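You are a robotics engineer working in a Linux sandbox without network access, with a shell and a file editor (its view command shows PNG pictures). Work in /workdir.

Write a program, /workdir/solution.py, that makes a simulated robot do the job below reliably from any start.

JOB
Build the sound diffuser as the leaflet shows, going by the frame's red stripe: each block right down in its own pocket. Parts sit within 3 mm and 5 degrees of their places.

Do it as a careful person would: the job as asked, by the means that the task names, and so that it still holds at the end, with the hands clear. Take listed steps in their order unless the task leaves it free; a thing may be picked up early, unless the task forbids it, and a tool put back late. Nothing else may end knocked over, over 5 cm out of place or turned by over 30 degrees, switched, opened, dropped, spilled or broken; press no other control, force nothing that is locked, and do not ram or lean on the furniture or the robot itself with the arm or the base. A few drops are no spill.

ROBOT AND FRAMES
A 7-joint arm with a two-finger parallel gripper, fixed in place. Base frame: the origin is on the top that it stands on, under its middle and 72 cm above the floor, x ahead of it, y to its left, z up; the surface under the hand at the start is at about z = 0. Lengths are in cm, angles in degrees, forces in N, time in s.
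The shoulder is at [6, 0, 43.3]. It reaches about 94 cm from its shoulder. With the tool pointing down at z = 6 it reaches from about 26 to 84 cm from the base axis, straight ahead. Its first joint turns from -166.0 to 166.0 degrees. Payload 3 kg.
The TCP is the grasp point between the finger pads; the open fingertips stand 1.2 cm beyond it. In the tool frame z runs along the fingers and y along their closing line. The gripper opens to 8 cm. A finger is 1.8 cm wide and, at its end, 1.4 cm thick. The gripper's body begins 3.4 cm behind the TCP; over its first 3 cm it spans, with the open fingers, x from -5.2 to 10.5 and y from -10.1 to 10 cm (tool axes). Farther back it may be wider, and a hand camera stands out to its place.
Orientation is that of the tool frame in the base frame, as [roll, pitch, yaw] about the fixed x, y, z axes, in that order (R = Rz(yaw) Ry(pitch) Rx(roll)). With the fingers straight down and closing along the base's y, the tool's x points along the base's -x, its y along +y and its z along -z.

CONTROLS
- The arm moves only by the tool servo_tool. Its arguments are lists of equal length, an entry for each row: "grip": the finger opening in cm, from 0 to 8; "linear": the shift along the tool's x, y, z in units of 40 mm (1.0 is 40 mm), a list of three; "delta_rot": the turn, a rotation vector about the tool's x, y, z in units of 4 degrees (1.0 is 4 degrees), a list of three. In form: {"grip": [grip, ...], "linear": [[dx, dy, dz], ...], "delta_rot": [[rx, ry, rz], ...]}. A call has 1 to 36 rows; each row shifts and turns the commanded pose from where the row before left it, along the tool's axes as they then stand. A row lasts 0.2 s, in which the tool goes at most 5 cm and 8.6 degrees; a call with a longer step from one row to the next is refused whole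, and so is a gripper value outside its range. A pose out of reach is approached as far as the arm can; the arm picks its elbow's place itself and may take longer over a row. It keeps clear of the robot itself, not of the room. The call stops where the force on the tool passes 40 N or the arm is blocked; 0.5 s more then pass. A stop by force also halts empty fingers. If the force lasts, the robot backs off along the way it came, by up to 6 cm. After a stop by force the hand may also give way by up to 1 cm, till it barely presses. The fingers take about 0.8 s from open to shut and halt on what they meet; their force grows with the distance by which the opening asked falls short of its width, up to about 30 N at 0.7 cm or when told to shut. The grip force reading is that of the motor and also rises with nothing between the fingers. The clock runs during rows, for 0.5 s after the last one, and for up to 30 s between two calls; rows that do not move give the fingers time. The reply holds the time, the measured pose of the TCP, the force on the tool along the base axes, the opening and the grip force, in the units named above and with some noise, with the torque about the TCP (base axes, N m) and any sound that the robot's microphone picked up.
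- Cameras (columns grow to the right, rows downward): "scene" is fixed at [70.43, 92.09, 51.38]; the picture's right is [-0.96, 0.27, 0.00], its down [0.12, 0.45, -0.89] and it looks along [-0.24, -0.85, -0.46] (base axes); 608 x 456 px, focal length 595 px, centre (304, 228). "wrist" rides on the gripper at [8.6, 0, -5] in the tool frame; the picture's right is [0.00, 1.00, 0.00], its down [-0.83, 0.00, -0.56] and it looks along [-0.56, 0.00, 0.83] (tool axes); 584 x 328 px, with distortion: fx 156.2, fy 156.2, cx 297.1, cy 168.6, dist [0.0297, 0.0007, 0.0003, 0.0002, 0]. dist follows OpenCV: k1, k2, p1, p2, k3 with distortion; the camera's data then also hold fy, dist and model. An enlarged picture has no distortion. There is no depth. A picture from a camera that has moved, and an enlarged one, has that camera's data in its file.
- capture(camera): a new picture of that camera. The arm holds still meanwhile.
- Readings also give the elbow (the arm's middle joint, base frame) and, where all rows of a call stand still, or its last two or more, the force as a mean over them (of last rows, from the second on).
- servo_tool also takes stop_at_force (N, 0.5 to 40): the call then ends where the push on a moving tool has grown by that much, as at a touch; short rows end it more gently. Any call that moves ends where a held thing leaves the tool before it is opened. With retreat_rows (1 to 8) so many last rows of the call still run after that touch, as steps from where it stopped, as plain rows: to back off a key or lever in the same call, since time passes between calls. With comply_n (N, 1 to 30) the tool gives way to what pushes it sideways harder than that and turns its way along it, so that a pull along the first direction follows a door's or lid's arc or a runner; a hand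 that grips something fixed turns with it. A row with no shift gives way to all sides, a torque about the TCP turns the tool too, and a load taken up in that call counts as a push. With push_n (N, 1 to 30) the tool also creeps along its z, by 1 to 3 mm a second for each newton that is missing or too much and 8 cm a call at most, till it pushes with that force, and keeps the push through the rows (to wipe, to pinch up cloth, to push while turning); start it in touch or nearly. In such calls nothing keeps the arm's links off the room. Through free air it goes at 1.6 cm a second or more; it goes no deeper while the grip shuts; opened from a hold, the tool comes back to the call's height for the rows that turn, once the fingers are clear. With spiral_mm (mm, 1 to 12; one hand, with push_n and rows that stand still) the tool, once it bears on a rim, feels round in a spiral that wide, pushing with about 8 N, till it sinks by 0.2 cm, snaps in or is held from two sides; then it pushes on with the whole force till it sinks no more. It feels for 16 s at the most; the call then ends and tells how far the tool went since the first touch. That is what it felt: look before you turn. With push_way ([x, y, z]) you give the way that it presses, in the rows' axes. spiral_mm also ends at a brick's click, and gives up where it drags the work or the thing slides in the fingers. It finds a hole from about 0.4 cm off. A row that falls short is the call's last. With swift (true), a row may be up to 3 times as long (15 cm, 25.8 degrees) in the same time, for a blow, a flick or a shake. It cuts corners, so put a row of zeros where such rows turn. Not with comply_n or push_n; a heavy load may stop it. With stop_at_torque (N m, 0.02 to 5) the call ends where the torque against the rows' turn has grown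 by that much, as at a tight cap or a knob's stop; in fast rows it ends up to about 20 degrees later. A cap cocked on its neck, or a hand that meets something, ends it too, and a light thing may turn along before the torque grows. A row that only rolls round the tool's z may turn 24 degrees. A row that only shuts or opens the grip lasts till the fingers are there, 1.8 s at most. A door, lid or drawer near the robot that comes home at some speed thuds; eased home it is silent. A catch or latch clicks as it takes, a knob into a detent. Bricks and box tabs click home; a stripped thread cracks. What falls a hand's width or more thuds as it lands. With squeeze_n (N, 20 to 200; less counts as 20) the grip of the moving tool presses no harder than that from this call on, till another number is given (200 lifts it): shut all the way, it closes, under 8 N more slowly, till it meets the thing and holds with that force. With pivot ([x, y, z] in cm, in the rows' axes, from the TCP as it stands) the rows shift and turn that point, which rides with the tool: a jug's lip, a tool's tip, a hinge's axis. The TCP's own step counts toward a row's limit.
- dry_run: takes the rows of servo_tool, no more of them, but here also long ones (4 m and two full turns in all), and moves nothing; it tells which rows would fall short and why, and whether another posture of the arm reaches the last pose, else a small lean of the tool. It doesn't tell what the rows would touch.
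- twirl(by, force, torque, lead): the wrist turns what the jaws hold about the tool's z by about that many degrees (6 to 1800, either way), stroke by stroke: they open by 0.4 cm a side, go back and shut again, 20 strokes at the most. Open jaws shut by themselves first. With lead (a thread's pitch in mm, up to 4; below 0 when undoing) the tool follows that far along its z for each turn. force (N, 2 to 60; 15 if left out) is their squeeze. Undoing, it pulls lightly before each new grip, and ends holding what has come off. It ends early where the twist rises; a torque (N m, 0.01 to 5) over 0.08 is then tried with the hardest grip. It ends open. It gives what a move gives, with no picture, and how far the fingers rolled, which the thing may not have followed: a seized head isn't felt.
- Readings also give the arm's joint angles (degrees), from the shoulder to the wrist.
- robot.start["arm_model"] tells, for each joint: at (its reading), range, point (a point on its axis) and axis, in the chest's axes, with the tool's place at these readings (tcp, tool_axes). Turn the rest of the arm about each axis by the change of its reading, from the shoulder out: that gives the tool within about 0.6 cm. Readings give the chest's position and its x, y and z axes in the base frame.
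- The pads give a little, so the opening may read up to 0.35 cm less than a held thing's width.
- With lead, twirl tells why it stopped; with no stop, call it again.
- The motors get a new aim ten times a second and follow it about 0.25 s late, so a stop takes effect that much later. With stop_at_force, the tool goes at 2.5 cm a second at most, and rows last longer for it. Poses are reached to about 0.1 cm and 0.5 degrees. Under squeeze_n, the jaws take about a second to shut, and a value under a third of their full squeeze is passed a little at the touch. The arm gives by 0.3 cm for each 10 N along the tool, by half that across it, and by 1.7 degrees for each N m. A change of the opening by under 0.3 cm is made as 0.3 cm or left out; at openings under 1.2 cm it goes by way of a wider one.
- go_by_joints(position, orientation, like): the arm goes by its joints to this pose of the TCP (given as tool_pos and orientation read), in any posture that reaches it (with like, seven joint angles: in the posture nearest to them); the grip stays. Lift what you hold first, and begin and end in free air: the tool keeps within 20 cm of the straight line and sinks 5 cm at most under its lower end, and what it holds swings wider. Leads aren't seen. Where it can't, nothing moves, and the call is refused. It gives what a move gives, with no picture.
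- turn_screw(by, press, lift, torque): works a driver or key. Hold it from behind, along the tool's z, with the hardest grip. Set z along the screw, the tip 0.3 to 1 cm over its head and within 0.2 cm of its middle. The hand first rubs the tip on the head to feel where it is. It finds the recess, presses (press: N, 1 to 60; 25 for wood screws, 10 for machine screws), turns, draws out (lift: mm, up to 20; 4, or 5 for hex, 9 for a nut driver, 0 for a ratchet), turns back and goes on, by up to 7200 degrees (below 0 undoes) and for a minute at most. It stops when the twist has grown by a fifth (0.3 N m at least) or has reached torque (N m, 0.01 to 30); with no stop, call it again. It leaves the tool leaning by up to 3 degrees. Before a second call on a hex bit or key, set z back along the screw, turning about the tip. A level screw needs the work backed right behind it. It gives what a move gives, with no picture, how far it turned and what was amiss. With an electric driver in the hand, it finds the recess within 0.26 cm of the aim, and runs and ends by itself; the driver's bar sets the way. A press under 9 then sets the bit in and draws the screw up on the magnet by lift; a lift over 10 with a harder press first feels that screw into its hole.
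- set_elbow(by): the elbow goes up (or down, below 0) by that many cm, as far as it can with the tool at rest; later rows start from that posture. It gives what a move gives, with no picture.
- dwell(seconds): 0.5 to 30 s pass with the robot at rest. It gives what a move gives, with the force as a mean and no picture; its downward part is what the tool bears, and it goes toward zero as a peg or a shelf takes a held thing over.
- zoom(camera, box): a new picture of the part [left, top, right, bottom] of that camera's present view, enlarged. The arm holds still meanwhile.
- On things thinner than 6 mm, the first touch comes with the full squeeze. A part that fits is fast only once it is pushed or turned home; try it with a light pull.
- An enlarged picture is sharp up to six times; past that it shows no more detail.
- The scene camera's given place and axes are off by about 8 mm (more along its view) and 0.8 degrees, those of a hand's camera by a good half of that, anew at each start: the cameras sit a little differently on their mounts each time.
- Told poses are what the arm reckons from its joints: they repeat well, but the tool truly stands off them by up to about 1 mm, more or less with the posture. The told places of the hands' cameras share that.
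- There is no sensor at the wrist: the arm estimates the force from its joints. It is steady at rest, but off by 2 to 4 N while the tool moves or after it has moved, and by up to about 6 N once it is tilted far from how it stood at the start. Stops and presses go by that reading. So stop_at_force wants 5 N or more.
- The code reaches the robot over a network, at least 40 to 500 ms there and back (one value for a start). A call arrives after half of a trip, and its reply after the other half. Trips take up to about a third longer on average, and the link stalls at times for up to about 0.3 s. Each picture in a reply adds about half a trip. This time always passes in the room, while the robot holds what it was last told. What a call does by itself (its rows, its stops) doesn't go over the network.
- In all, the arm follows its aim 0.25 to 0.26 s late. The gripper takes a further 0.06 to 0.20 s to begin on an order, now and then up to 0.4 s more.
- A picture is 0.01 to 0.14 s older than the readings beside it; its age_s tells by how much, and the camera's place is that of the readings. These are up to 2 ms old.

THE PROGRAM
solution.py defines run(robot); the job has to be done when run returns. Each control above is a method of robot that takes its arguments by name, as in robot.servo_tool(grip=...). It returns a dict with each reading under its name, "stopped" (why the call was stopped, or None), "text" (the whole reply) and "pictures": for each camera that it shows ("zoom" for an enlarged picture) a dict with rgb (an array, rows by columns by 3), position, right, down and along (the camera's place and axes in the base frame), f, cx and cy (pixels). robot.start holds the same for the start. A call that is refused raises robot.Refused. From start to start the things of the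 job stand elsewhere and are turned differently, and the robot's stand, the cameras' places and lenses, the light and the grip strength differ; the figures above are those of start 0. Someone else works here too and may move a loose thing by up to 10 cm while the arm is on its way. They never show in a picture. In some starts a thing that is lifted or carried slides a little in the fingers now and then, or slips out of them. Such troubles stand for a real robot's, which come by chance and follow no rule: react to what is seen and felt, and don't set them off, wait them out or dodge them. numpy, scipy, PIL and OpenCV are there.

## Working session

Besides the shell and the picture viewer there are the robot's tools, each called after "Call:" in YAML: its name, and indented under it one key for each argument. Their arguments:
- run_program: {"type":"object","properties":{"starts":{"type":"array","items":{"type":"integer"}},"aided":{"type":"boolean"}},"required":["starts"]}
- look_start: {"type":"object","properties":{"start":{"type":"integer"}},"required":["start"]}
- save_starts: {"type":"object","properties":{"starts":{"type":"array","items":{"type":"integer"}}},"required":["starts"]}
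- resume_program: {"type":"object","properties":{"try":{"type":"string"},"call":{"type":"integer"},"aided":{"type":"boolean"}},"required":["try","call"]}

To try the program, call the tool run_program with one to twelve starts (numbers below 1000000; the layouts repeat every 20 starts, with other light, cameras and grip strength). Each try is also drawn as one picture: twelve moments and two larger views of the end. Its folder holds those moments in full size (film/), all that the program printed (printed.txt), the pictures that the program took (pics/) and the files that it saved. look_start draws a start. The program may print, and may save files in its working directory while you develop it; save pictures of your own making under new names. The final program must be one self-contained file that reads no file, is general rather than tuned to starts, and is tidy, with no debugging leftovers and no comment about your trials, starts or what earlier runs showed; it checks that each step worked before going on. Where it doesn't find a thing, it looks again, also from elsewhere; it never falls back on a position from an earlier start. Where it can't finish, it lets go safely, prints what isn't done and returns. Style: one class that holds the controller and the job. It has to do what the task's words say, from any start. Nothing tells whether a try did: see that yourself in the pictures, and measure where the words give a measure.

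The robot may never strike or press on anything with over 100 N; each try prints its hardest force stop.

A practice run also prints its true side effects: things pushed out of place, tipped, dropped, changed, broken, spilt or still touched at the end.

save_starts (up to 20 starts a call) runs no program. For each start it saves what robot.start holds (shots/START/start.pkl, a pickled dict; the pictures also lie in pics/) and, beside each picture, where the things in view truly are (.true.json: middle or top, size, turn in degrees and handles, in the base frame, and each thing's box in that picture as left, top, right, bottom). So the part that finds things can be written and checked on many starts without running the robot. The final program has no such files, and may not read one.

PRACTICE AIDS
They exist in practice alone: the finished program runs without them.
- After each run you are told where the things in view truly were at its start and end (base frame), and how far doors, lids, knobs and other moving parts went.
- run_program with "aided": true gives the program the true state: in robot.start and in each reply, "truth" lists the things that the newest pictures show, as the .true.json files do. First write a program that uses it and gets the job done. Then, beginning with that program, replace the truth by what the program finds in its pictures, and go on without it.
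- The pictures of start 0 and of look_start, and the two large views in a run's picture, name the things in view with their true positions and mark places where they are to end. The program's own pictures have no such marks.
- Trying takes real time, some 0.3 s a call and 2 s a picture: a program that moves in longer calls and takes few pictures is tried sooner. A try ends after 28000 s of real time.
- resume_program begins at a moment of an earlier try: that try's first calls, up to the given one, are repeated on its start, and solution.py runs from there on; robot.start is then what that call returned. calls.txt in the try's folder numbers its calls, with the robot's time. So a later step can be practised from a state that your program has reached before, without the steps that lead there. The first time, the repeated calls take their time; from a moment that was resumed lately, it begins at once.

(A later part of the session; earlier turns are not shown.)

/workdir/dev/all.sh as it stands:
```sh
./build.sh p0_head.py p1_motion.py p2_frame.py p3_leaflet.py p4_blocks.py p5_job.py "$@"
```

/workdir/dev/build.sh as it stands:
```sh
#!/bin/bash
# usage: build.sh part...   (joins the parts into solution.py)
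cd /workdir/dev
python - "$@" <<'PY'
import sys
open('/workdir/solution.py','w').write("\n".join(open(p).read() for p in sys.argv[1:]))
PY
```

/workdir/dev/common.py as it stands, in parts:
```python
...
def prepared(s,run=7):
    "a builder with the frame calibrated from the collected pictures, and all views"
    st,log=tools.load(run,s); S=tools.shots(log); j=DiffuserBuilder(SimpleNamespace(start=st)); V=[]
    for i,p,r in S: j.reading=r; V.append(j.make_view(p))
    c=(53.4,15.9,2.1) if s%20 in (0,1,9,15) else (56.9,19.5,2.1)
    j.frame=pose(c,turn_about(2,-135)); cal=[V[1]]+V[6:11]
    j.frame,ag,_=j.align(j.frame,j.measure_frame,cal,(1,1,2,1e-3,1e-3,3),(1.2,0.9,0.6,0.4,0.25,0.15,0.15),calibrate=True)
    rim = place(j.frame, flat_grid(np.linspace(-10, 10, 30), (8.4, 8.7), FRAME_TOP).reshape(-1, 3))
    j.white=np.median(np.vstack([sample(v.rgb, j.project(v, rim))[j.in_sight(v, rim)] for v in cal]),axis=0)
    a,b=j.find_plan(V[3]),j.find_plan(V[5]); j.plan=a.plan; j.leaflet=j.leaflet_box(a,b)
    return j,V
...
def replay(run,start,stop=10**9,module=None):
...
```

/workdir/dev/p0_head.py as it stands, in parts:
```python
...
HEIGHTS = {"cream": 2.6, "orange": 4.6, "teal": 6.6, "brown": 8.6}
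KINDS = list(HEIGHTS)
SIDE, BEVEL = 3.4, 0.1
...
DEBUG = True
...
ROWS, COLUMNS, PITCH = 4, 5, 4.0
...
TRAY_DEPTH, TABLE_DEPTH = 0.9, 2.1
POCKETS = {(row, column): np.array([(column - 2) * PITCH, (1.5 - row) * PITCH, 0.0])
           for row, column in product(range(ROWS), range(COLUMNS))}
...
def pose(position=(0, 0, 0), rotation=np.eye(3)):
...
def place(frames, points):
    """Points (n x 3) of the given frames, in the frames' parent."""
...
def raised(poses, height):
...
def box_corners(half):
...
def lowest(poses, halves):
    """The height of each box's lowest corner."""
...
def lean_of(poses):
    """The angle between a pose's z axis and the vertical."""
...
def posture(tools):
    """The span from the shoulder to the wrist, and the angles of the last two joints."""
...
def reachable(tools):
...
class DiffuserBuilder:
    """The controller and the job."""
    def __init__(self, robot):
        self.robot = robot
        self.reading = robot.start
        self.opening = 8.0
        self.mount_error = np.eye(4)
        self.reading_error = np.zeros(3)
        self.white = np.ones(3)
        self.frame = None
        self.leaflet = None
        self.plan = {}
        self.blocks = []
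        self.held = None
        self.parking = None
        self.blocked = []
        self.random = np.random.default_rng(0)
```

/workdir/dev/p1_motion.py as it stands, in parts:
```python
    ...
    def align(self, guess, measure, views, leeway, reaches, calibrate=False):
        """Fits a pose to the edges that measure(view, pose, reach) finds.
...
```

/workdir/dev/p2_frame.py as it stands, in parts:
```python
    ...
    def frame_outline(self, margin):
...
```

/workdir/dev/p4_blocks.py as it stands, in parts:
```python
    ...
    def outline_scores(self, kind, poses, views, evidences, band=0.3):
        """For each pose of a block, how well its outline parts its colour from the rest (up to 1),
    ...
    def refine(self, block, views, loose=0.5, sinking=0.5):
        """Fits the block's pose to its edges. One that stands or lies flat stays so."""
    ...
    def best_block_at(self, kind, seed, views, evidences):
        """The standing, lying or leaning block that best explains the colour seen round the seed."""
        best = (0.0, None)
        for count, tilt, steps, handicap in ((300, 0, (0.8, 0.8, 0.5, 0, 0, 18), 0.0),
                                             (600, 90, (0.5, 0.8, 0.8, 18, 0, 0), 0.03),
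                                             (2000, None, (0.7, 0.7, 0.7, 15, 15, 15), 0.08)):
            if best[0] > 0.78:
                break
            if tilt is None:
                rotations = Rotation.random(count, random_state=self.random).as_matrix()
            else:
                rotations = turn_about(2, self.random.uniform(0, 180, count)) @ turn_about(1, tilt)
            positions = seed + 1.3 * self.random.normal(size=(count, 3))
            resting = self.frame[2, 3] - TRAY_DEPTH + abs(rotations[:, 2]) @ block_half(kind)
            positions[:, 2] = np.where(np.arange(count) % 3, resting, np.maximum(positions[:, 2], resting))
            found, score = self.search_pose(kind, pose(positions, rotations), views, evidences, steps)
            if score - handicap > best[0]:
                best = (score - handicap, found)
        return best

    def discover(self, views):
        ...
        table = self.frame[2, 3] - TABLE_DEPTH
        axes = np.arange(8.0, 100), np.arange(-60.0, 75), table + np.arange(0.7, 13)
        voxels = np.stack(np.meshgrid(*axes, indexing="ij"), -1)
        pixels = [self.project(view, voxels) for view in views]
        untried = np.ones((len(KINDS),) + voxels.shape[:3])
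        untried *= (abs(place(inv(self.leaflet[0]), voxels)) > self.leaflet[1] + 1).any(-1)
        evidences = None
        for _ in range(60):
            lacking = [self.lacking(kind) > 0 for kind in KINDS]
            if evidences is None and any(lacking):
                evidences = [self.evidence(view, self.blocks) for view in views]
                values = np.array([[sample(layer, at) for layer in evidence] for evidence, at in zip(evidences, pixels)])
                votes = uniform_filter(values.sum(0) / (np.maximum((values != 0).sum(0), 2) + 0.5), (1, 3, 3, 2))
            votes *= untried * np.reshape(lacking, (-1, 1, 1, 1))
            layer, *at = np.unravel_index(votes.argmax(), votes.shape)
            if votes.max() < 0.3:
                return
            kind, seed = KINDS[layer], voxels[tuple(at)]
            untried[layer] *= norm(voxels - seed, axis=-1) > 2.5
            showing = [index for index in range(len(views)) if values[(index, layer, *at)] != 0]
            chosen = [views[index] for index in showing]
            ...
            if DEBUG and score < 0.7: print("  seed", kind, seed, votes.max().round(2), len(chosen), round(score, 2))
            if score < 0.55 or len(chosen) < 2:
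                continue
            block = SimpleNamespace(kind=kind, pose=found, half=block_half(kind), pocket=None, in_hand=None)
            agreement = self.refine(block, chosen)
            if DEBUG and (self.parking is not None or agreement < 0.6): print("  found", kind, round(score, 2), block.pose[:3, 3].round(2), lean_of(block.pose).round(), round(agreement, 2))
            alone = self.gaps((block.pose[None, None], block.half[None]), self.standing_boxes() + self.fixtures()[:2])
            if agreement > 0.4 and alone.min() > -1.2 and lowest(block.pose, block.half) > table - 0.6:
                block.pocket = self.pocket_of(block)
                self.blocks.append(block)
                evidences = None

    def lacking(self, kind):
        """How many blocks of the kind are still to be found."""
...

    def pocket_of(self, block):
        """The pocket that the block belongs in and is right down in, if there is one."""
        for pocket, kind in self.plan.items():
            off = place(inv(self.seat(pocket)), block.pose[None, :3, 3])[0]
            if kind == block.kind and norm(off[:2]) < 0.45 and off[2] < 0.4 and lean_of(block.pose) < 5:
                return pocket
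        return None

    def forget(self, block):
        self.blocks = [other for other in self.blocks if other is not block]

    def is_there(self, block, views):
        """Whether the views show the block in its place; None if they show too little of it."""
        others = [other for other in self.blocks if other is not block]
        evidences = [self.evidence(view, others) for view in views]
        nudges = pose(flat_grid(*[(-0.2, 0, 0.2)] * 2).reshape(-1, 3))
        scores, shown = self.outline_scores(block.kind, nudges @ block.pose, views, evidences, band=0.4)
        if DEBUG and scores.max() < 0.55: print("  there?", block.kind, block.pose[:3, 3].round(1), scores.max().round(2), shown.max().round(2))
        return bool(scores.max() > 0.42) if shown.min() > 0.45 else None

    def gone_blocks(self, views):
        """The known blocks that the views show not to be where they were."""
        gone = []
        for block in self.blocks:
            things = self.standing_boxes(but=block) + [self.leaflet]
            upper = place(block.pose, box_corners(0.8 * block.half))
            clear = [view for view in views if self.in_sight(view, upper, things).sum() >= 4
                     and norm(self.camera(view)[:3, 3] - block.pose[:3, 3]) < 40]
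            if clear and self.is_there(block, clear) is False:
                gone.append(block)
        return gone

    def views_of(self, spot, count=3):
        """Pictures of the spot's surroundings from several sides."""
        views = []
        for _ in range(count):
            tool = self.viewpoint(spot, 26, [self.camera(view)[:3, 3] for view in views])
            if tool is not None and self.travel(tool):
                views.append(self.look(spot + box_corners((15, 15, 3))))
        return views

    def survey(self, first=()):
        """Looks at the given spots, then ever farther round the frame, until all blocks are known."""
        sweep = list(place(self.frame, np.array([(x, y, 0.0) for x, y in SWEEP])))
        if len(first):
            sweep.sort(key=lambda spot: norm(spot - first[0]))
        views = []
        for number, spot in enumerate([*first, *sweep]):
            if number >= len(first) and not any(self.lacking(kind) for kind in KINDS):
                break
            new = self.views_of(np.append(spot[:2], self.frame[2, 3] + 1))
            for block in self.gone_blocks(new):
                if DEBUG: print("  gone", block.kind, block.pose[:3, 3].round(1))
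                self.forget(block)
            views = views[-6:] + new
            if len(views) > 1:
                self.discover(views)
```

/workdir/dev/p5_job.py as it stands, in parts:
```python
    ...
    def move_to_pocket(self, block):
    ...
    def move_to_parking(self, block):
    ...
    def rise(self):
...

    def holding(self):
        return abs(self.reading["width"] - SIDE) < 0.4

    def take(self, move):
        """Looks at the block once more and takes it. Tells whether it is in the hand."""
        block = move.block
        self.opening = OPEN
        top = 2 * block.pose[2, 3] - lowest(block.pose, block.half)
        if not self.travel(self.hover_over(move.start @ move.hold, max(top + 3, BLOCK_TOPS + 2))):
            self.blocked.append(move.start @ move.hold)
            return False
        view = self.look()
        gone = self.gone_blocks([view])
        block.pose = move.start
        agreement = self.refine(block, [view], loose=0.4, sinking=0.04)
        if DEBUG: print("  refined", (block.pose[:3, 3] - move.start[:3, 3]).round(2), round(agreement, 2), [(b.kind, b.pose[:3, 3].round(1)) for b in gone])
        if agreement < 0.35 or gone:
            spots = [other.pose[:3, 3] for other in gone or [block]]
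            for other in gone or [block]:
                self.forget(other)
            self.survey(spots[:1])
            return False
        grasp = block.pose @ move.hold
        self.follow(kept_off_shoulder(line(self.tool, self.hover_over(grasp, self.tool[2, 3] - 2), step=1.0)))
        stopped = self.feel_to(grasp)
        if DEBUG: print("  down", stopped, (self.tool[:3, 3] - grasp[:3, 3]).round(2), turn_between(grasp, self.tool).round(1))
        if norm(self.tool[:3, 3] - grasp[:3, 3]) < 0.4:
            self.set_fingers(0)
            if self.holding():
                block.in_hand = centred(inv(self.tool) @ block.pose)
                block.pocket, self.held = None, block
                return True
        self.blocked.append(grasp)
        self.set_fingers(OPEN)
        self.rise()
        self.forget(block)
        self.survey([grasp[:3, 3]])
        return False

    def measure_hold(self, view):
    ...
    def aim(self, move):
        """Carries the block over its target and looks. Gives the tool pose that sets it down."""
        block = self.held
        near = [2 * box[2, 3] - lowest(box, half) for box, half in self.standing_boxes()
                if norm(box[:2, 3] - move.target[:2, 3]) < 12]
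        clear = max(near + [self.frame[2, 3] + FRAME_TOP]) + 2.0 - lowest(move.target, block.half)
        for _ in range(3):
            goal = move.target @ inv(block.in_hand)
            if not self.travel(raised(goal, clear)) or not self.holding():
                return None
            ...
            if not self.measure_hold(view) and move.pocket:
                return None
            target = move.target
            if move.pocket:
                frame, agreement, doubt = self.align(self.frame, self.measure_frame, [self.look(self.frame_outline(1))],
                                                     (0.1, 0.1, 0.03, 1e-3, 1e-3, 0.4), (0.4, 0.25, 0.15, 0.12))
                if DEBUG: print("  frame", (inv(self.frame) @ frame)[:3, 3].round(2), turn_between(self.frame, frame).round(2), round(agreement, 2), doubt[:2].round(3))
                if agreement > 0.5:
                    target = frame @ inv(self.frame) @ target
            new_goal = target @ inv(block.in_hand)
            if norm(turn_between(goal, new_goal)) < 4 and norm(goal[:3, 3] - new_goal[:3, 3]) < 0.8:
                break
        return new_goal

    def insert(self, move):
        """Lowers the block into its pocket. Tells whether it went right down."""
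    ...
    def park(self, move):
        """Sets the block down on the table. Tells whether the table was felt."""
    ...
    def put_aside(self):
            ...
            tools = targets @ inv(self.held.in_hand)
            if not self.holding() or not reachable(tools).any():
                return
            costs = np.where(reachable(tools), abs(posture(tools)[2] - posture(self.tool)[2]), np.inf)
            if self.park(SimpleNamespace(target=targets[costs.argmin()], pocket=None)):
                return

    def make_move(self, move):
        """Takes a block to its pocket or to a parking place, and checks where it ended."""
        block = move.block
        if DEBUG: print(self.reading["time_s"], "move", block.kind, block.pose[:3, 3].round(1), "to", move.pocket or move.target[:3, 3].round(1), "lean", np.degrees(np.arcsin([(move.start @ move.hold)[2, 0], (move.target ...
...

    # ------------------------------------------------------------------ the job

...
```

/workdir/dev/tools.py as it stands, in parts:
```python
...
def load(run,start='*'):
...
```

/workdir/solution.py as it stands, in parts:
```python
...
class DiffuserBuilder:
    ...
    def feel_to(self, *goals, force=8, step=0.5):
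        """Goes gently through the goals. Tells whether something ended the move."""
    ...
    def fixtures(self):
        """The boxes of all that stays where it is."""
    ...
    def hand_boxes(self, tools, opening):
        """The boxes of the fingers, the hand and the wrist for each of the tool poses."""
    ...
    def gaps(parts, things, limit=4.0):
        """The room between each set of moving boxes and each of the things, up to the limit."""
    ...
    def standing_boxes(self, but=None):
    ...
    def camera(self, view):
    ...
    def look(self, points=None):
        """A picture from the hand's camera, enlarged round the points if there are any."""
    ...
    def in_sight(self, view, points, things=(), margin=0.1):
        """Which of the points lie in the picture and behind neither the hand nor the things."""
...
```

```bash
cd /workdir/dev; python - <<'E'
s=open('p4_blocks.py').read()
# --- best_block_at: pocket hypotheses
s=s.replace('''        """The standing, lying or leaning block that best explains the colour seen round the seed."""
        best = (0.0, None)
''','''        """The seated, standing, lying or leaning block that best explains the colour round the seed."""
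        best = (0.0, None)
        seats = self.frame @ pose([centre + (0, 0, HEIGHTS[kind] / 2) for centre in POCKETS.values()])
        seats = seats[norm(seats[:, :2, 3] - seed[:2], axis=1) < PITCH]
        if len(seats):
            scores = self.outline_scores(kind, seats, views, evidences, band=0.4)[0]
            best = (scores.max() + 0.15 * (scores.max() > 0.5), seats[scores.argmax()])
''')
s=s.replace('''            lacking = [self.lacking(kind) > 0 for kind in KINDS]
            if evidences is None and any(lacking):
''','''            lacking = [self.lacking(kind) > 0 for kind in KINDS]
            if not any(lacking):
                return
            if evidences is None:
''')
s=s.replace('''                block.pocket = self.pocket_of(block)
                self.blocks.append(block)
''','''                self.check_seat(block)
                self.blocks.append(block)
''')
a=s.index("    def pocket_of(self, block):"); b=s.index("    def forget(self, block):")
s=s[:a]+'''    def check_seat(self, block):
        """Notes the pocket that the block belongs in and is right down in, if there is one."""
        block.pocket = None
        for pocket, kind in self.plan.items():
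            seat = self.seat(pocket)
            off = place(inv(seat), block.pose[None, :3, 3])[0]
            if kind == block.kind and norm(off[:2]) < 0.6 and off[2] < 0.4 and lean_of(block.pose) < 5:
                block.pocket, block.pose = pocket, seat

'''+s[b:]
a=s.index("    def gone_blocks(self, views):"); b=s.index("    def views_of(self")
s=s[:a]+'''    def clear_views(self, block, views):
        """Those of the views in which the block is near and little hidden."""
        things = self.standing_boxes(but=block) + [self.leaflet]
        corners = place(block.pose, box_corners(0.8 * block.half))
        return [view for view in views if self.in_sight(view, corners, things).sum() >= 4
                and norm(self.camera(view)[:3, 3] - block.pose[:3, 3]) < 40]

    def review(self, views):
        """Forgets the blocks that the views show to be gone, and fits the others anew."""
        for block in self.blocks:
            clear = self.clear_views(block, views)
            if self.is_there(block, clear) is False:
                if DEBUG: print("  gone", block.kind, block.pose[:3, 3].round(1))
                self.forget(block)
            elif len(clear) > 1:
                before = block.pose
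                if self.refine(block, clear) < 0.6:
                    block.pose = before
                if DEBUG and norm(block.pose - before) > 0.4: print("  refit", block.kind, block.pose[:3, 3].round(1), (block.pose - before)[:3, 3].round(2))
                self.check_seat(block)

'''+s[b:]
s=s.replace('''            for block in self.gone_blocks(new):
                if DEBUG: print("  gone", block.kind, block.pose[:3, 3].round(1))
                self.forget(block)
''','''            self.review(new)
''')
s=s.replace('''if DEBUG and scores.max() < 0.55: print(''','''if DEBUG and scores.max() < 0.5 and shown.min() > 0.45: print(''')
open('p4_blocks.py','w').write(s)

s=open('p5_job.py').read()
a=s.index("        view = self.look()\n        gone"); b=s.index("        grasp = block.pose @ move.hold")
s=s[:a]+'''        view = self.look()
        block.pose = move.start
        agreement = self.refine(block, [view], loose=0.4, sinking=0.04)
        doubted = [other for other in self.blocks if other.pocket is None
                   and norm(other.pose[:2, 3] - block.pose[:2, 3]) < 16
                   and (other is block and agreement < 0.45
                        or self.is_there(other, self.clear_views(other, [view])) is False)
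                   and all(norm(other.pose[:3, 3] - spot) > 0.6 for spot in self.rechecked)]
        if DEBUG: print("  refined", (block.pose[:3, 3] - move.start[:3, 3]).round(2), round(agreement, 2), [(b.kind, b.pose[:3, 3].round(1)) for b in doubted])
        if doubted:
            self.rechecked += [other.pose[:3, 3] for other in doubted]
            self.look_for(*doubted)
            return False
'''+s[b:]
s=s.replace('''                block.pocket, self.held = None, block
''','''                block.pocket, self.held, self.rechecked = None, block, []
''')
s=s.replace('''        self.rise()
        self.forget(block)
        self.survey([grasp[:3, 3]])
        return False
''','''        self.rise()
        self.look_for(block)
        return False
''')
s=s.replace('''    def holding(self):''','''    def look_for(self, *blocks):
        """Finds the blocks anew, first where they were last known to be."""
        for block in blocks:
            self.forget(block)
        self.survey([blocks[0].pose[:3, 3]])

    def holding(self):''')
a=s.index("            block.pocket = self.pocket_of(block)\n            if DEBUG: print(\"  left\""); b=s.index("    # ------------------------------------------------------------------ the job")
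s=s[:a]+'''            if DEBUG: print("  left", (block.pose[:3, 3] - move.target[:3, 3]).round(2), round(agreement, 2))
            self.check_seat(block)
            if agreement > 0.35 and block.pocket == move.pocket and self.is_there(block, [view]) is not False:
                return
        self.look_for(block)

'''+s[b:]
s=s.replace('''                if agreement > 0.5:
                    target = frame @ inv(self.frame) @ target
''','''                if agreement > 0.5:
                    target = frame @ inv(self.frame) @ target
''')
s=s.replace('''            new_goal = target @ inv(block.in_hand)
''','''            new_goal = target @ inv(block.in_hand)
            if not reachable(new_goal) or self.gaps(self.hand_boxes(new_goal[None], SIDE + 0.4),
                                                    self.fixtures() + self.standing_boxes()).min() < -0.1:
                if DEBUG: print("  no room for the hand")
                return None
''')
s=s.replace('''            if not self.holding() or not reachable(tools).any():
                return
            costs = np.where(reachable(tools), abs(posture(tools)[2] - posture(self.tool)[2]), np.inf)
            if self.park(SimpleNamespace(target=targets[costs.argmin()], pocket=None)):
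                return
''','''            if not self.holding() or not reachable(tools).any():
                break
            costs = np.where(reachable(tools), abs(posture(tools)[2] - posture(self.tool)[2]), np.inf)
            if self.park(SimpleNamespace(target=targets[costs.argmin()], pocket=None)):
                return
        if self.holding():
            height = lowest(self.tool @ self.held.in_hand, self.held.half) - self.frame[2, 3] + TABLE_DEPTH
            self.feel_to(raised(self.tool, -height - 0.5), force=6, step=0.3)
''')
open('p5_job.py','w').write(s)
s=open('p0_head.py').read()
s=s.replace("        self.blocked = []\n","        self.blocked = []\n        self.rechecked = []\n")
open('p0_head.py','w').write(s)
E
./all.sh rec.py; grep -n "pocket_of\|gone_blocks" ../solution.py; cat p3_leaflet.py
```

```text
    # ------------------------------------------------------------------ the leaflet

    @staticmethod
    def read_panel(rgb, corners, paper):
        """Reads a drawing as the frame from above. Gives how badly that fits, and the plan."""
        outline = np.float32([(-1, -1), (1, -1), (1, 1), (-1, 1)] * FRAME_HALF)
        to_picture = cv2.getPerspectiveTransform(outline, np.float32(corners))

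        def colours(points):
            flat = np.float32(points[..., :2].reshape(1, -1, 2))
            return sample(rgb, cv2.perspectiveTransform(flat, to_picture)[0]) / paper

        stripe = flat_grid(np.linspace(-2.5, 2.5, 9), [-8.6])
        if np.median(redness(200 * colours(stripe)) - redness(200 * colours(-stripe))) < 0.08:
            return np.inf, None
        plan, misfit = {}, 0.0
        for pocket, centre in POCKETS.items():
            patch = colours(centre + flat_grid(*[np.linspace(-1, 1, 5)] * 2))
            distance = {kind: np.percentile(norm(tint(patch) - tint(np.array(ink)), axis=1), 80)
                        for kind, ink in INKS.items()}
            kind = min(distance, key=distance.get)
            misfit = max(misfit, distance[kind])
            if kind in HEIGHTS:
                plan[pocket] = kind
        return misfit if set(plan.values()) == set(KINDS) else np.inf, plan

    def find_plan(self, view):
        """The plan in a view of the leaflet, with the corners of its drawing and the sheet's outline."""
        level = cv2.GaussianBlur(view.rgb.min(-1), (0, 0), 0.6)
        best = None
        for share in (0.6, 0.7, 0.8):
            bright = np.uint8(level > share * np.percentile(level, 95))
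            closed = cv2.morphologyEx(bright, cv2.MORPH_CLOSE, np.ones((5, 5)))
            sheet = cv2.convexHull(max(outlines(closed), key=cv2.contourArea))
            inside = cv2.fillConvexPoly(np.zeros_like(bright), sheet, 1)
            paper = np.median(view.rgb[inside & bright > 0], axis=0)
            drawn = cv2.morphologyEx(cv2.erode(inside, np.ones((5, 5))) & ~bright, cv2.MORPH_OPEN, np.ones((3, 3)))
            for outline in outlines(drawn):
                if cv2.contourArea(outline) < 900:
                    continue
                corners = cv2.approxPolyDP(outline, 0.04 * cv2.arcLength(outline, True), True)[:, 0]
                if len(corners) != 4:
                    continue
                corners = sharpened(corners, outline[:, 0])
                for first in range(4):
                    turned = np.roll(corners, first, axis=0)
                    misfit, plan = self.read_panel(view.rgb, turned, paper)
                    if misfit < (best.misfit if best else 0.45):
                        best = SimpleNamespace(misfit=misfit, plan=plan, corners=turned, sheet=sheet[:, 0], view=view)
        return best

    def leaflet_box(self, first, second):
        """The room that the leaflet takes up, from two sightings of its plan."""
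        eyes = [self.camera(seen.view)[:3, 3] for seen in (first, second)]
        corners = []
        for rays in zip(self.rays(first.view, first.corners), self.rays(second.view, second.corners)):
            depth = np.linalg.lstsq(np.column_stack([rays[0], -rays[1]]), eyes[1] - eyes[0], rcond=None)[0]
            corners.append(eyes[0] + depth[0] * rays[0])
        right = unit((corners[1] + corners[2] - corners[0] - corners[3]) * (1, 1, 0))
        front = unit(np.cross(right, corners[2] + corners[3] - corners[0] - corners[1]))
        sheet = pose(np.mean(corners, axis=0), np.column_stack([right, np.cross(front, right), front]))
        points = []
        for eye, seen in zip(eyes, (first, second)):
            rays = self.rays(seen.view, seen.sheet)
            points += list(eye + rays * ((sheet[:3, 3] - eye) @ front / (rays @ front))[:, None])
        local = place(inv(sheet), np.array(points))
        box, half = boxes((local.min(0) - (0.5, 0.5, 8), local.max(0) + (0.5, 1.5, 0.5)))
        return sheet @ box, half

    def read_leaflet(self):
        """Looks for the leaflet all round the frame, until two views give the same plan."""
        for lean, side in product((-25.0, -10.0), (0, 90, -90, 180)):
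            station = self.frame @ pose(rotation=turn_about(2, side))
            heading = np.degrees(np.arctan2(-station[1, 1], -station[0, 1]))
            sightings = []
            for aside in (9, -9, 0):
                eye = place(station, np.array([[aside, -2.0, 30.0]]))[0]
                tool = hand_pose(eye, heading, lean) @ pose(-np.array(CAMERA_AT))
                if not reachable(tool) or not self.travel(tool):
                    continue
                seen = self.find_plan(self.look(place(station, box_corners((25, 8, 14)) + (0, 28, 12))))
                if seen is None:
                    continue
                for earlier in sightings:
                    if earlier.plan == seen.plan:
                        self.plan, self.leaflet = seen.plan, self.leaflet_box(earlier, seen)
                        return
                sightings.append(seen)
        raise Unfinished("the leaflet could not be read")
```

```bash
cd /workdir/dev; python - <<'E'
s=open('p5_job.py').read()
a=s.index("            target = move.target\n            if move.pocket:"); b=s.index("            if not reachable(new_goal)")
s=s[:a]+'''            if move.pocket:
                frame, agreement, doubt = self.align(self.frame, self.measure_frame, [self.look(self.frame_outline(1))],
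                                                     (0.1, 0.1, 1e-3, 1e-3, 1e-3, 0.4), (0.4, 0.25, 0.15, 0.12))
                if DEBUG: print("  frame", frame[:2, 3].round(2), np.degrees(np.arctan2(frame[1, 0], frame[0, 0])).round(2), round(agreement, 2), doubt[:2].round(3))
                if agreement > 0.5:
                    move.target, self.frame = frame @ inv(self.frame) @ move.target, frame
            new_goal = move.target @ inv(block.in_hand)
'''+s[b:]
open('p5_job.py','w').write(s)
E
./all.sh rec.py; python -c "
import sys; sys.path.insert(0,'/workdir'); import solution"
```

```text
(no output)
```

Call:
run_program:
  starts: [3,15,1,4]

```text
start 3: the program ran to its end; ended at 1018 s after 433 calls; force stops 0; side effects: none; picture: runs/010_start3/film.png
truly, at the start (base frame, cm): teal diffuser block middle [79.3, 22.5, 4.5], turned -140.0 degrees; cream diffuser block middle [44.3, -3.0, 2.5], turned -133.0 degrees; brown diffuser block middle [69.7, 32.1, 5.5], turned -137.0 degrees; orange diffuser block middle [79.3, 32.1, 3.5], turned -130.0 degrees; teal diffuser block middle [69.7, 41.7, 4.5], turned -134.0 degrees; orange diffuser block middle [34.6, -3.0, 3.5], turned -138.0 degrees; brown diffuser block middle [39.6, -10.9, 5.5], turned 94.0 degrees; teal diffuser block middle [44.3, 6.6, 4.5], turned -135.0 degrees; cream diffuser block middle [34.6, 6.6, 2.5], turned -139.0 degrees; brown diffuser block middle [74.5, 46.5, 5.5], turned -132.0 degrees; cream diffuser block middle [74.5, 36.9, 2.5], turned -136.0 degrees; teal diffuser block middle [49.1, 1.8, 4.5], turned -140.0 degrees; cream diffuser block middle [39.5, 11.5, 2.5], turned -133.0 degrees; orange diffuser block middle [29.8, 1.8, 3.5],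 turned -137.0 degrees; cream diffuser block middle [74.5, 27.3, 2.5], turned -130.0 degrees; orange diffuser block middle [64.9, 36.9, 3.5], turned -134.0 degrees
truly, at the end (base frame, cm): teal diffuser block middle [55.5, 9.4, 5.4], turned -135.0 degrees; cream diffuser block middle [64.0, 17.9, 3.4], turned -135.0 degrees; brown diffuser block middle [52.8, 23.6, 6.4], turned -135.0 degrees; orange diffuser block middle [55.6, 26.4, 4.4], turned -135.0 degrees; teal diffuser block middle [66.8, 20.8, 5.4], turned -135.0 degrees; orange diffuser block middle [64.0, 23.6, 4.4], turned -135.0 degrees; brown diffuser block middle [61.2, 26.4, 6.4], turned 135.0 degrees; teal diffuser block middle [55.6, 20.8, 5.4], turned -135.0 degrees; cream diffuser block middle [52.8, 18.0, 3.4], turned -135.0 degrees; brown diffuser block middle [61.2, 15.1, 6.4], turned -136.0 degrees; cream diffuser block middle [52.8, 12.3, 3.4], turned 134.0 degrees; teal diffuser block middle [55.6, 15.1, 5.4], turned -135.0 degrees; cream diffuser block middle [58.4, 23.6, 3.4], turned -135.0 degrees; orange diffuser block middle [49.9, 15.1, 4.4], turned -136.0 degrees; cream diffuser block middle [58.4, 29.3, 3.4], turned -135.0 degrees; orange diffuser block middle [49.9, 20.8, 4.4], turned -135.0 degrees
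30 moves, 2 slips, 19 inserts; The diffuser is built.

start 15: the program ran to its end; ended at 429 s after 193 calls; force stops 0; side effects: none; picture: runs/010_start15/film.png
truly, at the start (base frame, cm): teal diffuser block middle [75.8, 18.9, 4.5], turned -140.0 degrees; cream diffuser block middle [40.7, -6.5, 2.5], turned -133.0 degrees; brown diffuser block middle [66.2, 27.4, 5.5], turned 81.0 degrees; orange diffuser block middle [75.8, 28.6, 3.5], turned -130.0 degrees; teal diffuser block middle [66.2, 38.2, 4.5], turned -134.0 degrees; orange diffuser block middle [31.1, -6.5, 3.5], turned -138.0 degrees; brown diffuser block middle [36.1, -16.3, 5.5], turned -135.0 degrees; teal diffuser block middle [40.7, 3.1, 4.5], turned -135.0 degrees; cream diffuser block middle [31.1, 3.1, 2.5], turned -139.0 degrees; brown diffuser block middle [71.0, 43.0, 5.5], turned -132.0 degrees; cream diffuser block middle [71.0, 33.4, 2.5], turned -136.0 degrees; teal diffuser block middle [45.5, -1.7, 4.5], turned -140.0 degrees; cream diffuser block middle [35.9, 7.9, 2.5], turned -133.0 degrees; orange diffuser block middle [26.3, -1.7, 3.5], turned -137.0 degrees; cream diffuser block middle [71.0, 23.8, 2.5], turned -130.0 degrees; orange diffuser block middle [61.4, 33.4, 3.5], turned -134.0 degrees
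truly, at the end (base frame, cm): teal diffuser block middle [41.3, 42.1, 3.3], turned -90.0 degrees; cream diffuser block middle [54.7, 25.7, 3.4], turned 45.0 degrees; brown diffuser block middle [69.3, 21.7, 2.9], turned -151.0 degrees; orange diffuser block middle [75.8, 28.6, 3.5], turned -130.0 degrees; teal diffuser block middle [66.2, 38.2, 4.5], turned -134.0 degrees; orange diffuser block middle [31.1, -6.5, 3.5], turned -138.0 degrees; brown diffuser block middle [36.1, -16.3, 5.5], turned -135.0 degrees; teal diffuser block middle [45.5, 32.1, 3.3], turned -90.0 degrees; cream diffuser block middle [49.1, 14.4, 3.4], turned -135.0 degrees; brown diffuser block middle [71.0, 43.0, 5.5], turned -132.0 degrees; cream diffuser block middle [54.7, 20.1, 3.4], turned -135.0 degrees; teal diffuser block middle [45.5, -1.7, 4.5], turned -140.0 degrees; cream diffuser block middle [60.3, 14.5, 3.4], turned -135.0 degrees; orange diffuser block middle [26.3, -1.7, 3.5], turned -137.0 degrees; cream diffuser block middle [73.1, 23.8, 2.5], turned -115.0 degrees; orange diffuser block middle [61.4, 33.4, 3.5], turned -134.0 degrees
9 moves, 1 slips, 4 inserts; Not finished: no cream block can be found or reached. Not in place: teal in row 1, column 1; brown in row 1, column 3; orange in row 1, column 4; teal in row 1, column 5; orange in row 2, column 1; brown in row 2, column 2; teal in row 2, column 4; cream in row 2, column 5; brown in row 3, column 1;

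start 1: the program ran to its end; ended at 818 s after 388 calls; force stops 0; side effects: none; picture: runs/010_start1/film.png
truly, at the start (base frame, cm): teal diffuser block middle [75.8, 18.9, 4.5], turned -140.0 degrees; cream diffuser block middle [40.7, -6.5, 2.5], turned -133.0 degrees; brown diffuser block middle [66.2, 28.6, 5.5], turned -137.0 degrees; orange diffuser block middle [75.8, 28.6, 3.5], turned -130.0 degrees; teal diffuser block middle [66.2, 38.2, 4.5], turned -134.0 degrees; orange diffuser block middle [31.1, -6.5, 3.5], turned -138.0 degrees; brown diffuser block middle [35.9, -11.3, 5.5], turned -131.0 degrees; teal diffuser block middle [40.7, 3.1, 4.5], turned -135.0 degrees; cream diffuser block middle [31.1, 3.1, 2.5], turned -139.0 degrees; brown diffuser block middle [71.0, 43.0, 5.5], turned -132.0 degrees; cream diffuser block middle [71.0, 33.4, 2.5], turned -136.0 degrees; teal diffuser block middle [45.5, -1.7, 4.5], turned -140.0 degrees; cream diffuser block middle [35.9, 7.9, 2.5], turned -133.0 degrees; orange diffuser block middle [26.3, -1.7, 3.5], turned -137.0 degrees; cream diffuser block middle [71.0, 23.8, 2.5], turned -130.0 degrees; orange diffuser block middle [61.4, 33.4, 3.5], turned -134.0 degrees
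truly, at the end (base frame, cm): teal diffuser block middle [51.9, 11.7, 5.4], turned -135.0 degrees; cream diffuser block middle [54.8, 20.2, 3.4], turned -45.0 degrees; brown diffuser block middle [57.6, 11.6, 6.4], turned -135.0 degrees; orange diffuser block middle [60.5, 20.1, 4.4], turned -135.0 degrees; teal diffuser block middle [52.0, 17.3, 5.4], turned -135.0 degrees; orange diffuser block middle [46.3, 17.3, 4.4], turned -135.0 degrees; brown diffuser block middle [49.1, 20.2, 6.4], turned -45.0 degrees; teal diffuser block middle [63.3, 17.3, 5.4], turned -135.0 degrees; cream diffuser block middle [49.1, 14.4, 3.4], turned -135.0 degrees; brown diffuser block middle [57.6, 17.3, 6.4], turned -135.0 degrees; cream diffuser block middle [49.2, 8.8, 3.4], turned -45.0 degrees; teal diffuser block middle [51.9, 6.0, 5.4], turned -135.0 degrees; cream diffuser block middle [60.4, 14.5, 3.4], turned -136.0 degrees; orange diffuser block middle [46.3, 11.7, 4.4], turned -135.0 degrees; cream diffuser block middle [54.8, 25.8, 3.4], turned -135.0 degrees; orange diffuser block middle [52.0, 22.9, 4.4], turned -135.0 degrees
27 moves, 0 slips, 19 inserts; The diffuser is built.

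start 4: the program ran to its end; ended at 1035 s after 417 calls; force stops 0; side effects: none; picture: runs/010_start4/film.png
truly, at the start (base frame, cm): teal diffuser block middle [79.3, 22.5, 4.5], turned -140.0 degrees; cream diffuser block middle [44.3, -3.0, 2.5], turned -133.0 degrees; brown diffuser block middle [69.7, 32.1, 5.5], turned -137.0 degrees; orange diffuser block middle [79.3, 32.1, 3.5], turned -130.0 degrees; teal diffuser block middle [69.7, 41.7, 4.5], turned -134.0 degrees; orange diffuser block middle [34.6, -3.0, 3.5], turned -138.0 degrees; brown diffuser block middle [38.8, -14.1, 5.5], turned 65.0 degrees; teal diffuser block middle [44.3, 6.6, 4.5], turned -135.0 degrees; cream diffuser block middle [34.6, 6.6, 2.5], turned -139.0 degrees; brown diffuser block middle [74.5, 46.5, 5.5], turned -132.0 degrees; cream diffuser block middle [74.5, 36.9, 2.5], turned -136.0 degrees; teal diffuser block middle [49.1, 1.8, 4.5], turned -140.0 degrees; cream diffuser block middle [39.5, 11.5, 2.5], turned -133.0 degrees; orange diffuser block middle [29.8, 1.8, 3.5], turned -137.0 degrees; cream diffuser block middle [74.5, 27.3, 2.5], turned -130.0 degrees; orange diffuser block middle [64.9, 36.9, 3.5], turned -134.0 degrees
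truly, at the end (base frame, cm): teal diffuser block middle [55.4, 9.5, 5.4], turned -135.0 degrees; cream diffuser block middle [52.7, 12.3, 3.4], turned -135.0 degrees; brown diffuser block middle [52.6, 23.6, 6.4], turned -135.0 degrees; orange diffuser block middle [58.2, 12.3, 4.4], turned -135.0 degrees; teal diffuser block middle [55.5, 20.8, 5.4], turned -135.0 degrees; orange diffuser block middle [49.8, 15.2, 4.4], turned -135.0 degrees; brown diffuser block middle [61.1, 20.8, 6.4], turned 135.0 degrees; teal diffuser block middle [55.4, 15.2, 5.4], turned -135.0 degrees; cream diffuser block middle [52.6, 17.9, 3.4], turned -135.0 degrees; brown diffuser block middle [61.1, 15.1, 6.4], turned -135.0 degrees; cream diffuser block middle [58.2, 29.3, 3.4], turned -135.0 degrees; teal diffuser block middle [66.8, 20.8, 5.4], turned -135.0 degrees; cream diffuser block middle [58.3, 23.7, 3.4], turned -135.0 degrees; orange diffuser block middle [55.4, 26.4, 4.4], turned -135.0 degrees; cream diffuser block middle [63.9, 18.0, 3.4], turned -135.0 degrees; orange diffuser block middle [49.8, 20.8, 4.4], turned -135.0 degrees
29 moves, 0 slips, 20 inserts; The diffuser is built.
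```

```bash
cd /workdir; cut -c1-200 runs/010_start15/debug.txt | tail -n 60; echo; grep -v "^  \(refined\|down\|in hand\|frame\|left\|park\)\|elbow" runs/010_start4/debug.txt | cut -c1-160
```

```text
  refined [-0.05  0.05  0.01] 0.86 []
  down False [ 0.09  0.03 -0.01] [0.2 0.1 0. ]
  !! 126 servo_tool stopped in row 9: the held thing left the tool; the commanded pose is now the measured one [] [62.58, 31.4, 20.04] [-3.7, 41.8, 36.2, 103.2, -33.2, 46.3, -124.3]
    elbow [10.4, 36.7, 20.1, 104.3, -17.7, 42.3, -133.5] [0.   0.01 0.03] 286.2
  there? cream [71.1 23.8  2.5] 0.06 3.38
  gone cream [71.1 23.8  2.5]
  found cream 0.73 [73.21 23.89  2.48] 0.0 0.6
  found brown 0.81 [69.38 21.77  2.95] 90.0 0.86
295.8 move brown [75.8 38.3  5.5] to [52.6 42.1  4.4] lean [10. 10.] cost 6.7
  refined [-0.03 -0.06  0.01] 0.98 []
  down False [-0.02  0.02  0.08] [ 0.   0.1 -0.2]
  in hand [-0.07 -0.    0.  ] [ 0.2 -0.2 -0.2] [1.   0.5  0.82]
  park True [ 0.06 -0.05 -0.03] [1.1, -1.1, -0.7]
  left [ 0.08 -0.05 -0.02] 1.0
322.0 move cream [71.  33.5  2.5] to (2, 1) lean [10. 10.] cost 1.7
  refined [ 0.01 -0.09 -0.  ] 0.96 []
  down False [-0.01 -0.06  0.08] [ 0.2 -0.2  0.2]
  in hand [-0.01 -0.    0.06] [-0.   1.1  0.1] [0.98 0.69 0.82]
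  frame [53.34 15.9 ] -134.72 0.89 [0.011 0.013]
  insert [ 0.02 -0.02  0.02] [1.7, -3.0, 1.4] [0.05, 0.33, 0.1] True
  left [-0.   -0.03  0.07] 0.98
351.3 move teal [75.9 19.   4.5] to [41.3 42.1  3.4] lean [0. 0.] cost 5.1
  refined [-0.09  0.01  0.  ] 0.75 []
  down False [-0.05  0.06 -0.04] [-0.2 -0.   0.2]
  in hand [0.01 0.   0.02] [-0.1 -0.5  0.1] [1.   0.76 0.81]
  park True [0.04 0.13 0.05] [-0.2, -2.3, -0.9]
  left [-0.    0.13 -0.01] 1.0
    elbow [-16.1, 10.6, -3.3, 140.9, 31.5, 39.8, 44.1] [ 0.   -0.04  0.01] 388.3
  found teal 0.93 [45.57 -1.62  4.5 ] 0.0 0.86
  found brown 0.93 [ 36.18 -16.28   5.53] 0.0 0.98
  found orange 0.9 [26.29 -1.67  3.48] 0.0 0.94
  found orange 0.91 [31.14 -6.48  3.5 ] 0.0 0.94
  seed brown [61.         17.          7.75681713] 0.39 1 0.6
  seed brown [64.         17.          6.75681713] 0.38 1 0.67
  seed brown [63.         20.          6.75681713] 0.36 1 0.62
  seed brown [91.          0.          0.75681713] 0.34 1 0.48
  seed brown [61.         -9.          4.75681713] 0.33 2 0.39
  seed brown [59.         16.          9.75681713] 0.32 1 0.65
  seed brown [ 72.         -14.           0.75681713] 0.32 1 0.51
  seed brown [62.         14.          8.75681713] 0.31 1 0.61
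  seed brown [92.         -3.          0.75681713] 0.31 1 0.5
  seed teal [85.         -6.          0.75681713] 0.3 1 0.55
  seed brown [57.         14.         10.75681713] 0.3 1 0.66
  found teal 0.96 [66.13 38.22  4.49] 0.0 0.88
  found teal 0.96 [80.63 33.43  4.47] 0.0 0.98
  found brown 0.82 [69.37 21.66  2.9 ] 90.0 0.74
  found brown 0.89 [70.97 43.04  5.5 ] 0.0 0.97
  found brown 0.9 [52.66 41.97  4.36] 0.0 0.96
  found orange 0.8 [61.37 33.39  3.52] 0.0 0.67
  found orange 0.86 [75.83 28.61  3.5 ] 0.0 0.89
  seed cream [73.         24.          3.75681713] 0.53 4 0.7
  found cream 0.7 [73.21 23.84  2.51] 0.0 0.58
  seed orange [38.         23.          0.75681713] 0.35 1 0.62
  seed teal [85.         -6.          0.75681713] 0.3 1 0.53
    elbow [3.8, 16.3, 42.7, 134.8, -19.7, 34.6, -118.5] [ 0.02 -0.01 -0.01] 420.3
    elbow [-3.1, -6.0, 43.3, 157.5, 9.3, 27.5, -118.1] [0. 0. 0.] 424.3
  found teal 0.96 [41.34 42.22  3.34] 0.0 0.97
  found teal 0.95 [45.59 32.19  3.35] 0.0 0.95
  found orange 0.81 [37.12 23.56  2.36] 0.0 0.93
Not finished: no cream block can be found or reached. Not in place: teal in row 1, column 1; brown in row 1, column 3; orange in row 1, column 4; teal in row 1, column 5; orange in row 2, column 1; br

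frame [57.94 19.38  0.88] 0.96
calibrated [56.994 19.406  2.086] -134.99 0.92 5 [-0.04  0.34 -1.3 ] [ 0.4  -0.62  0.31]
white [203.61621 184.96484 171.72754]
  seed teal [ 78.         -18.           0.68573367] 0.34 1 0.69
96.6 move cream [39.5 11.5  2.4] to (2, 1) lean [10. 10.] cost 2.8
  insert [-0.03  0.04  0.02] [-2.4, 1.1, 4.6] [-0.21, -0.16, 0.08] False
128.8 move orange [39.5  1.8  3.4] to [46.4 32.8  2.3] lean [-0. -0.] cost 6.0
160.6 move cream [34.7  6.7  2.4] to (2, 3) lean [10. 10.] cost 2.0
  insert [-0.01 -0.05 -0.  ] [-1.4, 1.7, 0.6] [-0.12, -0.3, 0.2] True
191.4 move teal [49.2  1.8  4.4] to [37.9 24.4  3.3] lean [ 0. -0.] cost 5.5
221.4 move cream [44.4 -3.   2.4] to (1, 4) lean [10. 10.] cost 1.7
  insert [ 0.04 -0.03  0.02] [-1.6, 1.3, 5.6] [-0.3, -0.27, 0.08] False
253.1 move brown [69.8 32.1  5.4] to [54.9 41.3  4.3] lean [-0. -0.] cost 5.0
281.0 move teal [79.4 22.4  4.4] to [37.9 41.3  3.3] lean [-0. -0.] cost 5.0
311.3 move cream [74.6 27.3  2.4] to (0, 1) lean [-0. -0.] cost 0.7
  insert [0.07 0.03 0.02] [-1.8, 1.1, 4.9] [-0.28, 0.05, 0.11] False
342.4 move teal [69.8 41.7  4.4] to [29.4 32.8  3.3] lean [-0. -0.] cost 5.5
372.3 move orange [79.4 32.1  3.4] to [46.4 49.8  2.3] lean [-10. -10.] cost 6.1
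403.7 move cream [74.6 36.9  2.4] to (3, 0) lean [-10. -10.] cost 2.1
  insert [-0.04 -0.03  0.03] [0.6, 0.7, 0.8] [-0.15, -0.04, 0.08] True
434.9 move orange [65.  36.9  3.4] to (3, 3) lean [-0. -0.] cost 0.0
  insert [0.07 0.02 0.75] [-0.7, 1.5, 0.8] [-0.27, -0.21, 0.15] True
  insert [-0.03  0.04 -0.02] [-0.4, 1.2, 2.8] [-0.4, -0.27, 0.21] False
477.4 move orange [46.4 49.8  2.2] to (0, 3) lean [-0.  0.] cost 0.0
  insert [-0.01  0.    0.04] [-0.4, 0.9, 2.8] [-0.13, -0.16, 0.07] False
512.8 move orange [46.4 32.9  2.2] to (1, 0) lean [-0. -0.] cost 0.4
  insert [-0.    0.04 -0.  ] [-0.7, 1.0, 4.2] [-0.17, 0.0, 0.05] False
545.6 move orange [34.7 -3.   3.4] to (2, 4) lean [10. 10.] cost 2.1
  insert [ 0.03 -0.04 -0.03] [-0.7, 0.4, 4.3] [-0.1, -0.26, 0.11] False
576.8 move orange [29.9  1.8  3.4] to (3, 1) lean [10. 10.] cost 2.5
  insert [-0.05  0.   -0.02] [1.2, 0.9, 0.1] [-0.17, -0.14, 0.13] False
608.5 move teal [37.8 41.3  3.3] to (0, 4) lean [-0. -0.] cost 0.0
  insert [ 0.    0.02 -0.03] [0.2, 1.1, 1.4] [-0.35, -0.17, 0.08] False
640.6 move teal [44.3  6.6  4.4] to (1, 3) lean [0. 0.] cost 0.4
  insert [ 0.03 -0.    0.06] [-0.4, 1.0, 3.1] [-0.26, -0.1, 0.11] False
671.5 move teal [29.4 32.8  3.3] to (2, 2) lean [-0. -0.] cost 0.5
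  insert [ 0.04  0.02 -0.01] [-0.3, 0.2, 0.9] [0.03, -0.04, 0.14] True
704.5 move teal [37.8 24.3  3.3] to (0, 0) lean [-0.  0.] cost 0.5
  insert [ 0.02 -0.02  0.04] [0.5, 0.6, 3.6] [-0.36, 0.07, 0.2] False
735.3 move brown [54.9 41.3  4.3] to [46.4 32.8  4.3] lean [-0. -0.] cost 5.0
763.4 move brown [79.4 41.7  5.4] to [37.9 24.4  4.3] lean [-20. -20.] cost 8.4
792.1 move teal [84.2 36.9  4.4] to [54.9 41.3  3.3] lean [-45. -45.] cost 9.1
829.2 move teal [54.9 41.3  3.3] to (3, 4) lean [-0. -0.] cost 1.0
  insert [-0.01  0.02 -0.01] [-0.6, 1.5, 0.2] [-0.2, -0.2, 0.18] True
863.3 move brown [46.4 32.9  4.3] to (3, 2) lean [-0. -0.] cost 0.0
  insert [-0.06 -0.01 -0.03] [-0.3, 1.6, 2.2] [-0.27, 0.0, 0.12] False
894.5 move brown [37.9 24.4  4.3] to (2, 0) lean [-0. -0.] cost 0.3
  insert [-0.02 -0.01  0.01] [0.5, 1.8, 1.5] [-0.29, 0.06, 0.1] False
925.5 move brown [ 38.9 -14.1   5.5] to (1, 1) lean [-0. -0.] cost 0.5
  insert [ 0.02  0.   -0.01] [0.0, 0.7, 0.1] [-0.23, -0.03, 0.02] False
959.5 move brown [74.6 46.5  5.4] to [46.4 32.8  4.3] lean [-20. -20.] cost 6.9
988.4 move brown [46.4 32.9  4.3] to (0, 2) lean [ 0. -0.] cost 0.1
  insert [-0.04  0.01 -0.03] [1.1, 0.4, 0.4] [-0.13, 0.09, 0.14] False
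The diffuser is built.
```

View /workdir/runs/010_start15/film.png

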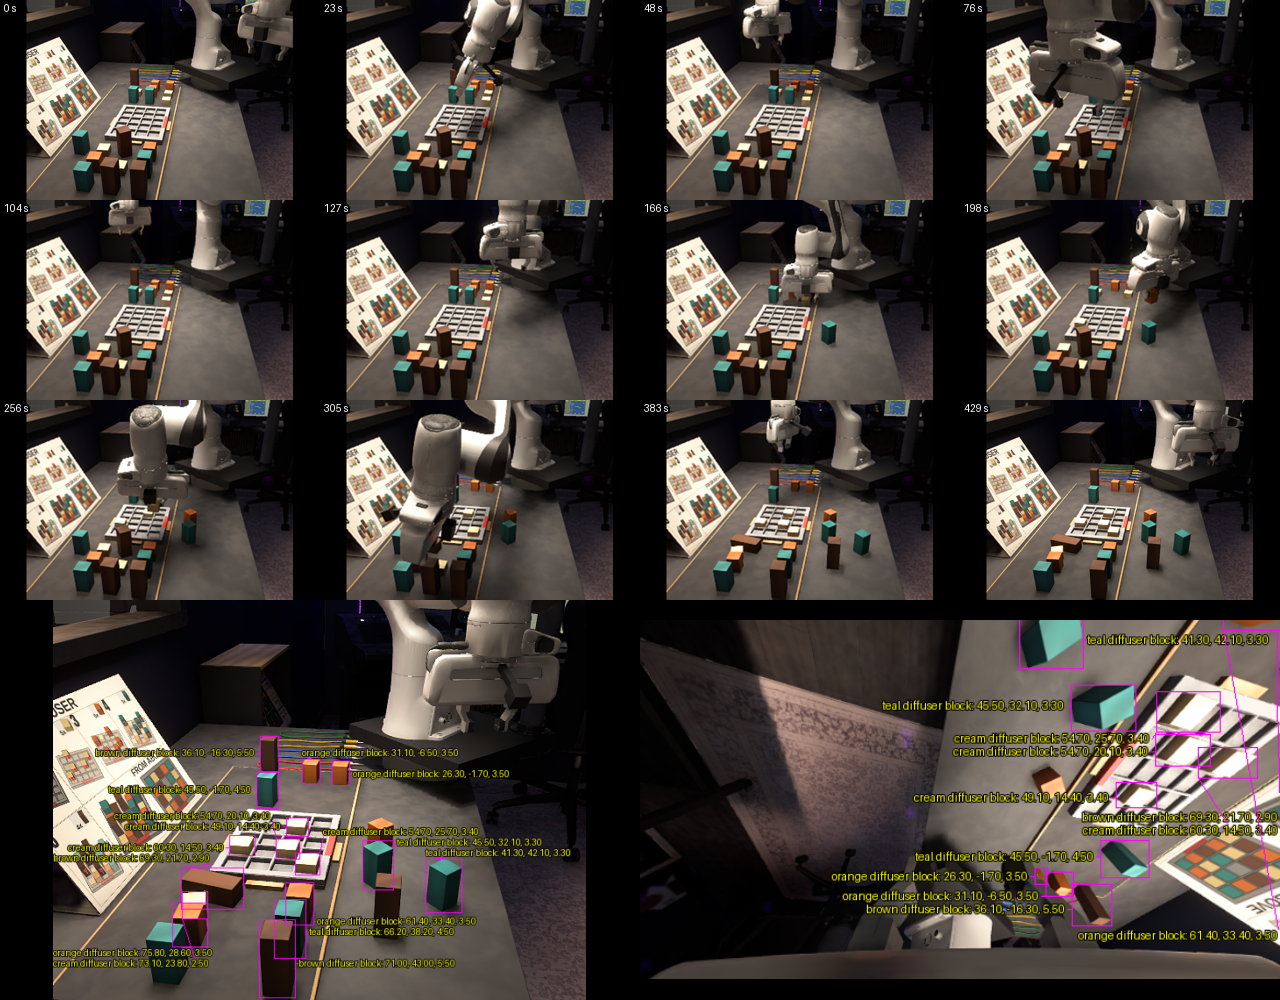

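```bash
cd /workdir/dev; cat > t8.py <<'E'
from common import *
j,r=replay(10,15)
j.robot=None
for k in ('reading',): j.reading={a:b for a,b in j.reading.items() if a!='pictures'}
pickle.dump(j.__dict__,open('/tmp/state15.pkl','wb'))
E
python t8.py | tail -n 2; cat > t9.py <<'E'
from common import *
j=DiffuserBuilder(SimpleNamespace(start={})); j.__dict__.update(pickle.load(open('/tmp/state15.pkl','rb')))
nm=lambda b:f"{b.kind}{b.pose[:2,3].round(1)}"
import time
for b in j.blocks:
    if b.pocket is None:
        t=time.time();m=j.move_to_parking(b)
        print(nm(b),m and (m.cost.round(1),[nm(x) for x in m.in_way],lean_of(m.start@m.hold).round()),round(time.time()-t,2))
        if b.kind=='cream':
            m=j.move_to_pocket(b); print('   pocket',m and (m.cost.round(1),[nm(x) for x in m.in_way]))
E
python t9.py
```

```text
white [231.84424 222.80566 213.67188]
ended 193 Unfinished('no cream block can be found or reached')
teal[45.6 -1.6] (np.float64(5.5), [], np.float64(10.0)) 0.08
brown[ 36.2 -16.3] (np.float64(5.5), [], np.float64(10.0)) 0.07
orange[26.3 -1.7] (np.float64(6.6), [], np.float64(20.0)) 0.07
orange[31.1 -6.5] (np.float64(6.1), [], np.float64(20.0)) 0.1
teal[66.1 38.2] (np.float64(5.4), [], np.float64(0.0)) 0.08
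teal[80.6 33.4] (np.float64(6.4), [], np.float64(20.0)) 0.06
brown[69.4 21.7] None 0.06
brown[71. 43.] (np.float64(5.4), [], np.float64(0.0)) 0.06
brown[52.7 42.1] (np.float64(5.0), [], np.float64(0.0)) 0.09
orange[61.4 33.4] (np.float64(6.9), [], np.float64(0.0)) 0.07
orange[75.8 28.6] (np.float64(5.5), [], np.float64(0.0)) 0.06
cream[73.2 23.8] (np.float64(12.0), ['brown[69.4 21.7]'], np.float64(0.0)) 0.06
   pocket (np.float64(6.9), ['brown[69.4 21.7]'])
teal[41.3 42.2] (np.float64(5.0), [], np.float64(0.0)) 0.09
teal[45.6 32.2] (np.float64(5.0), [], np.float64(0.0)) 0.09
orange[37.1 23.6] (np.float64(5.5), [], np.float64(10.0)) 0.07
```

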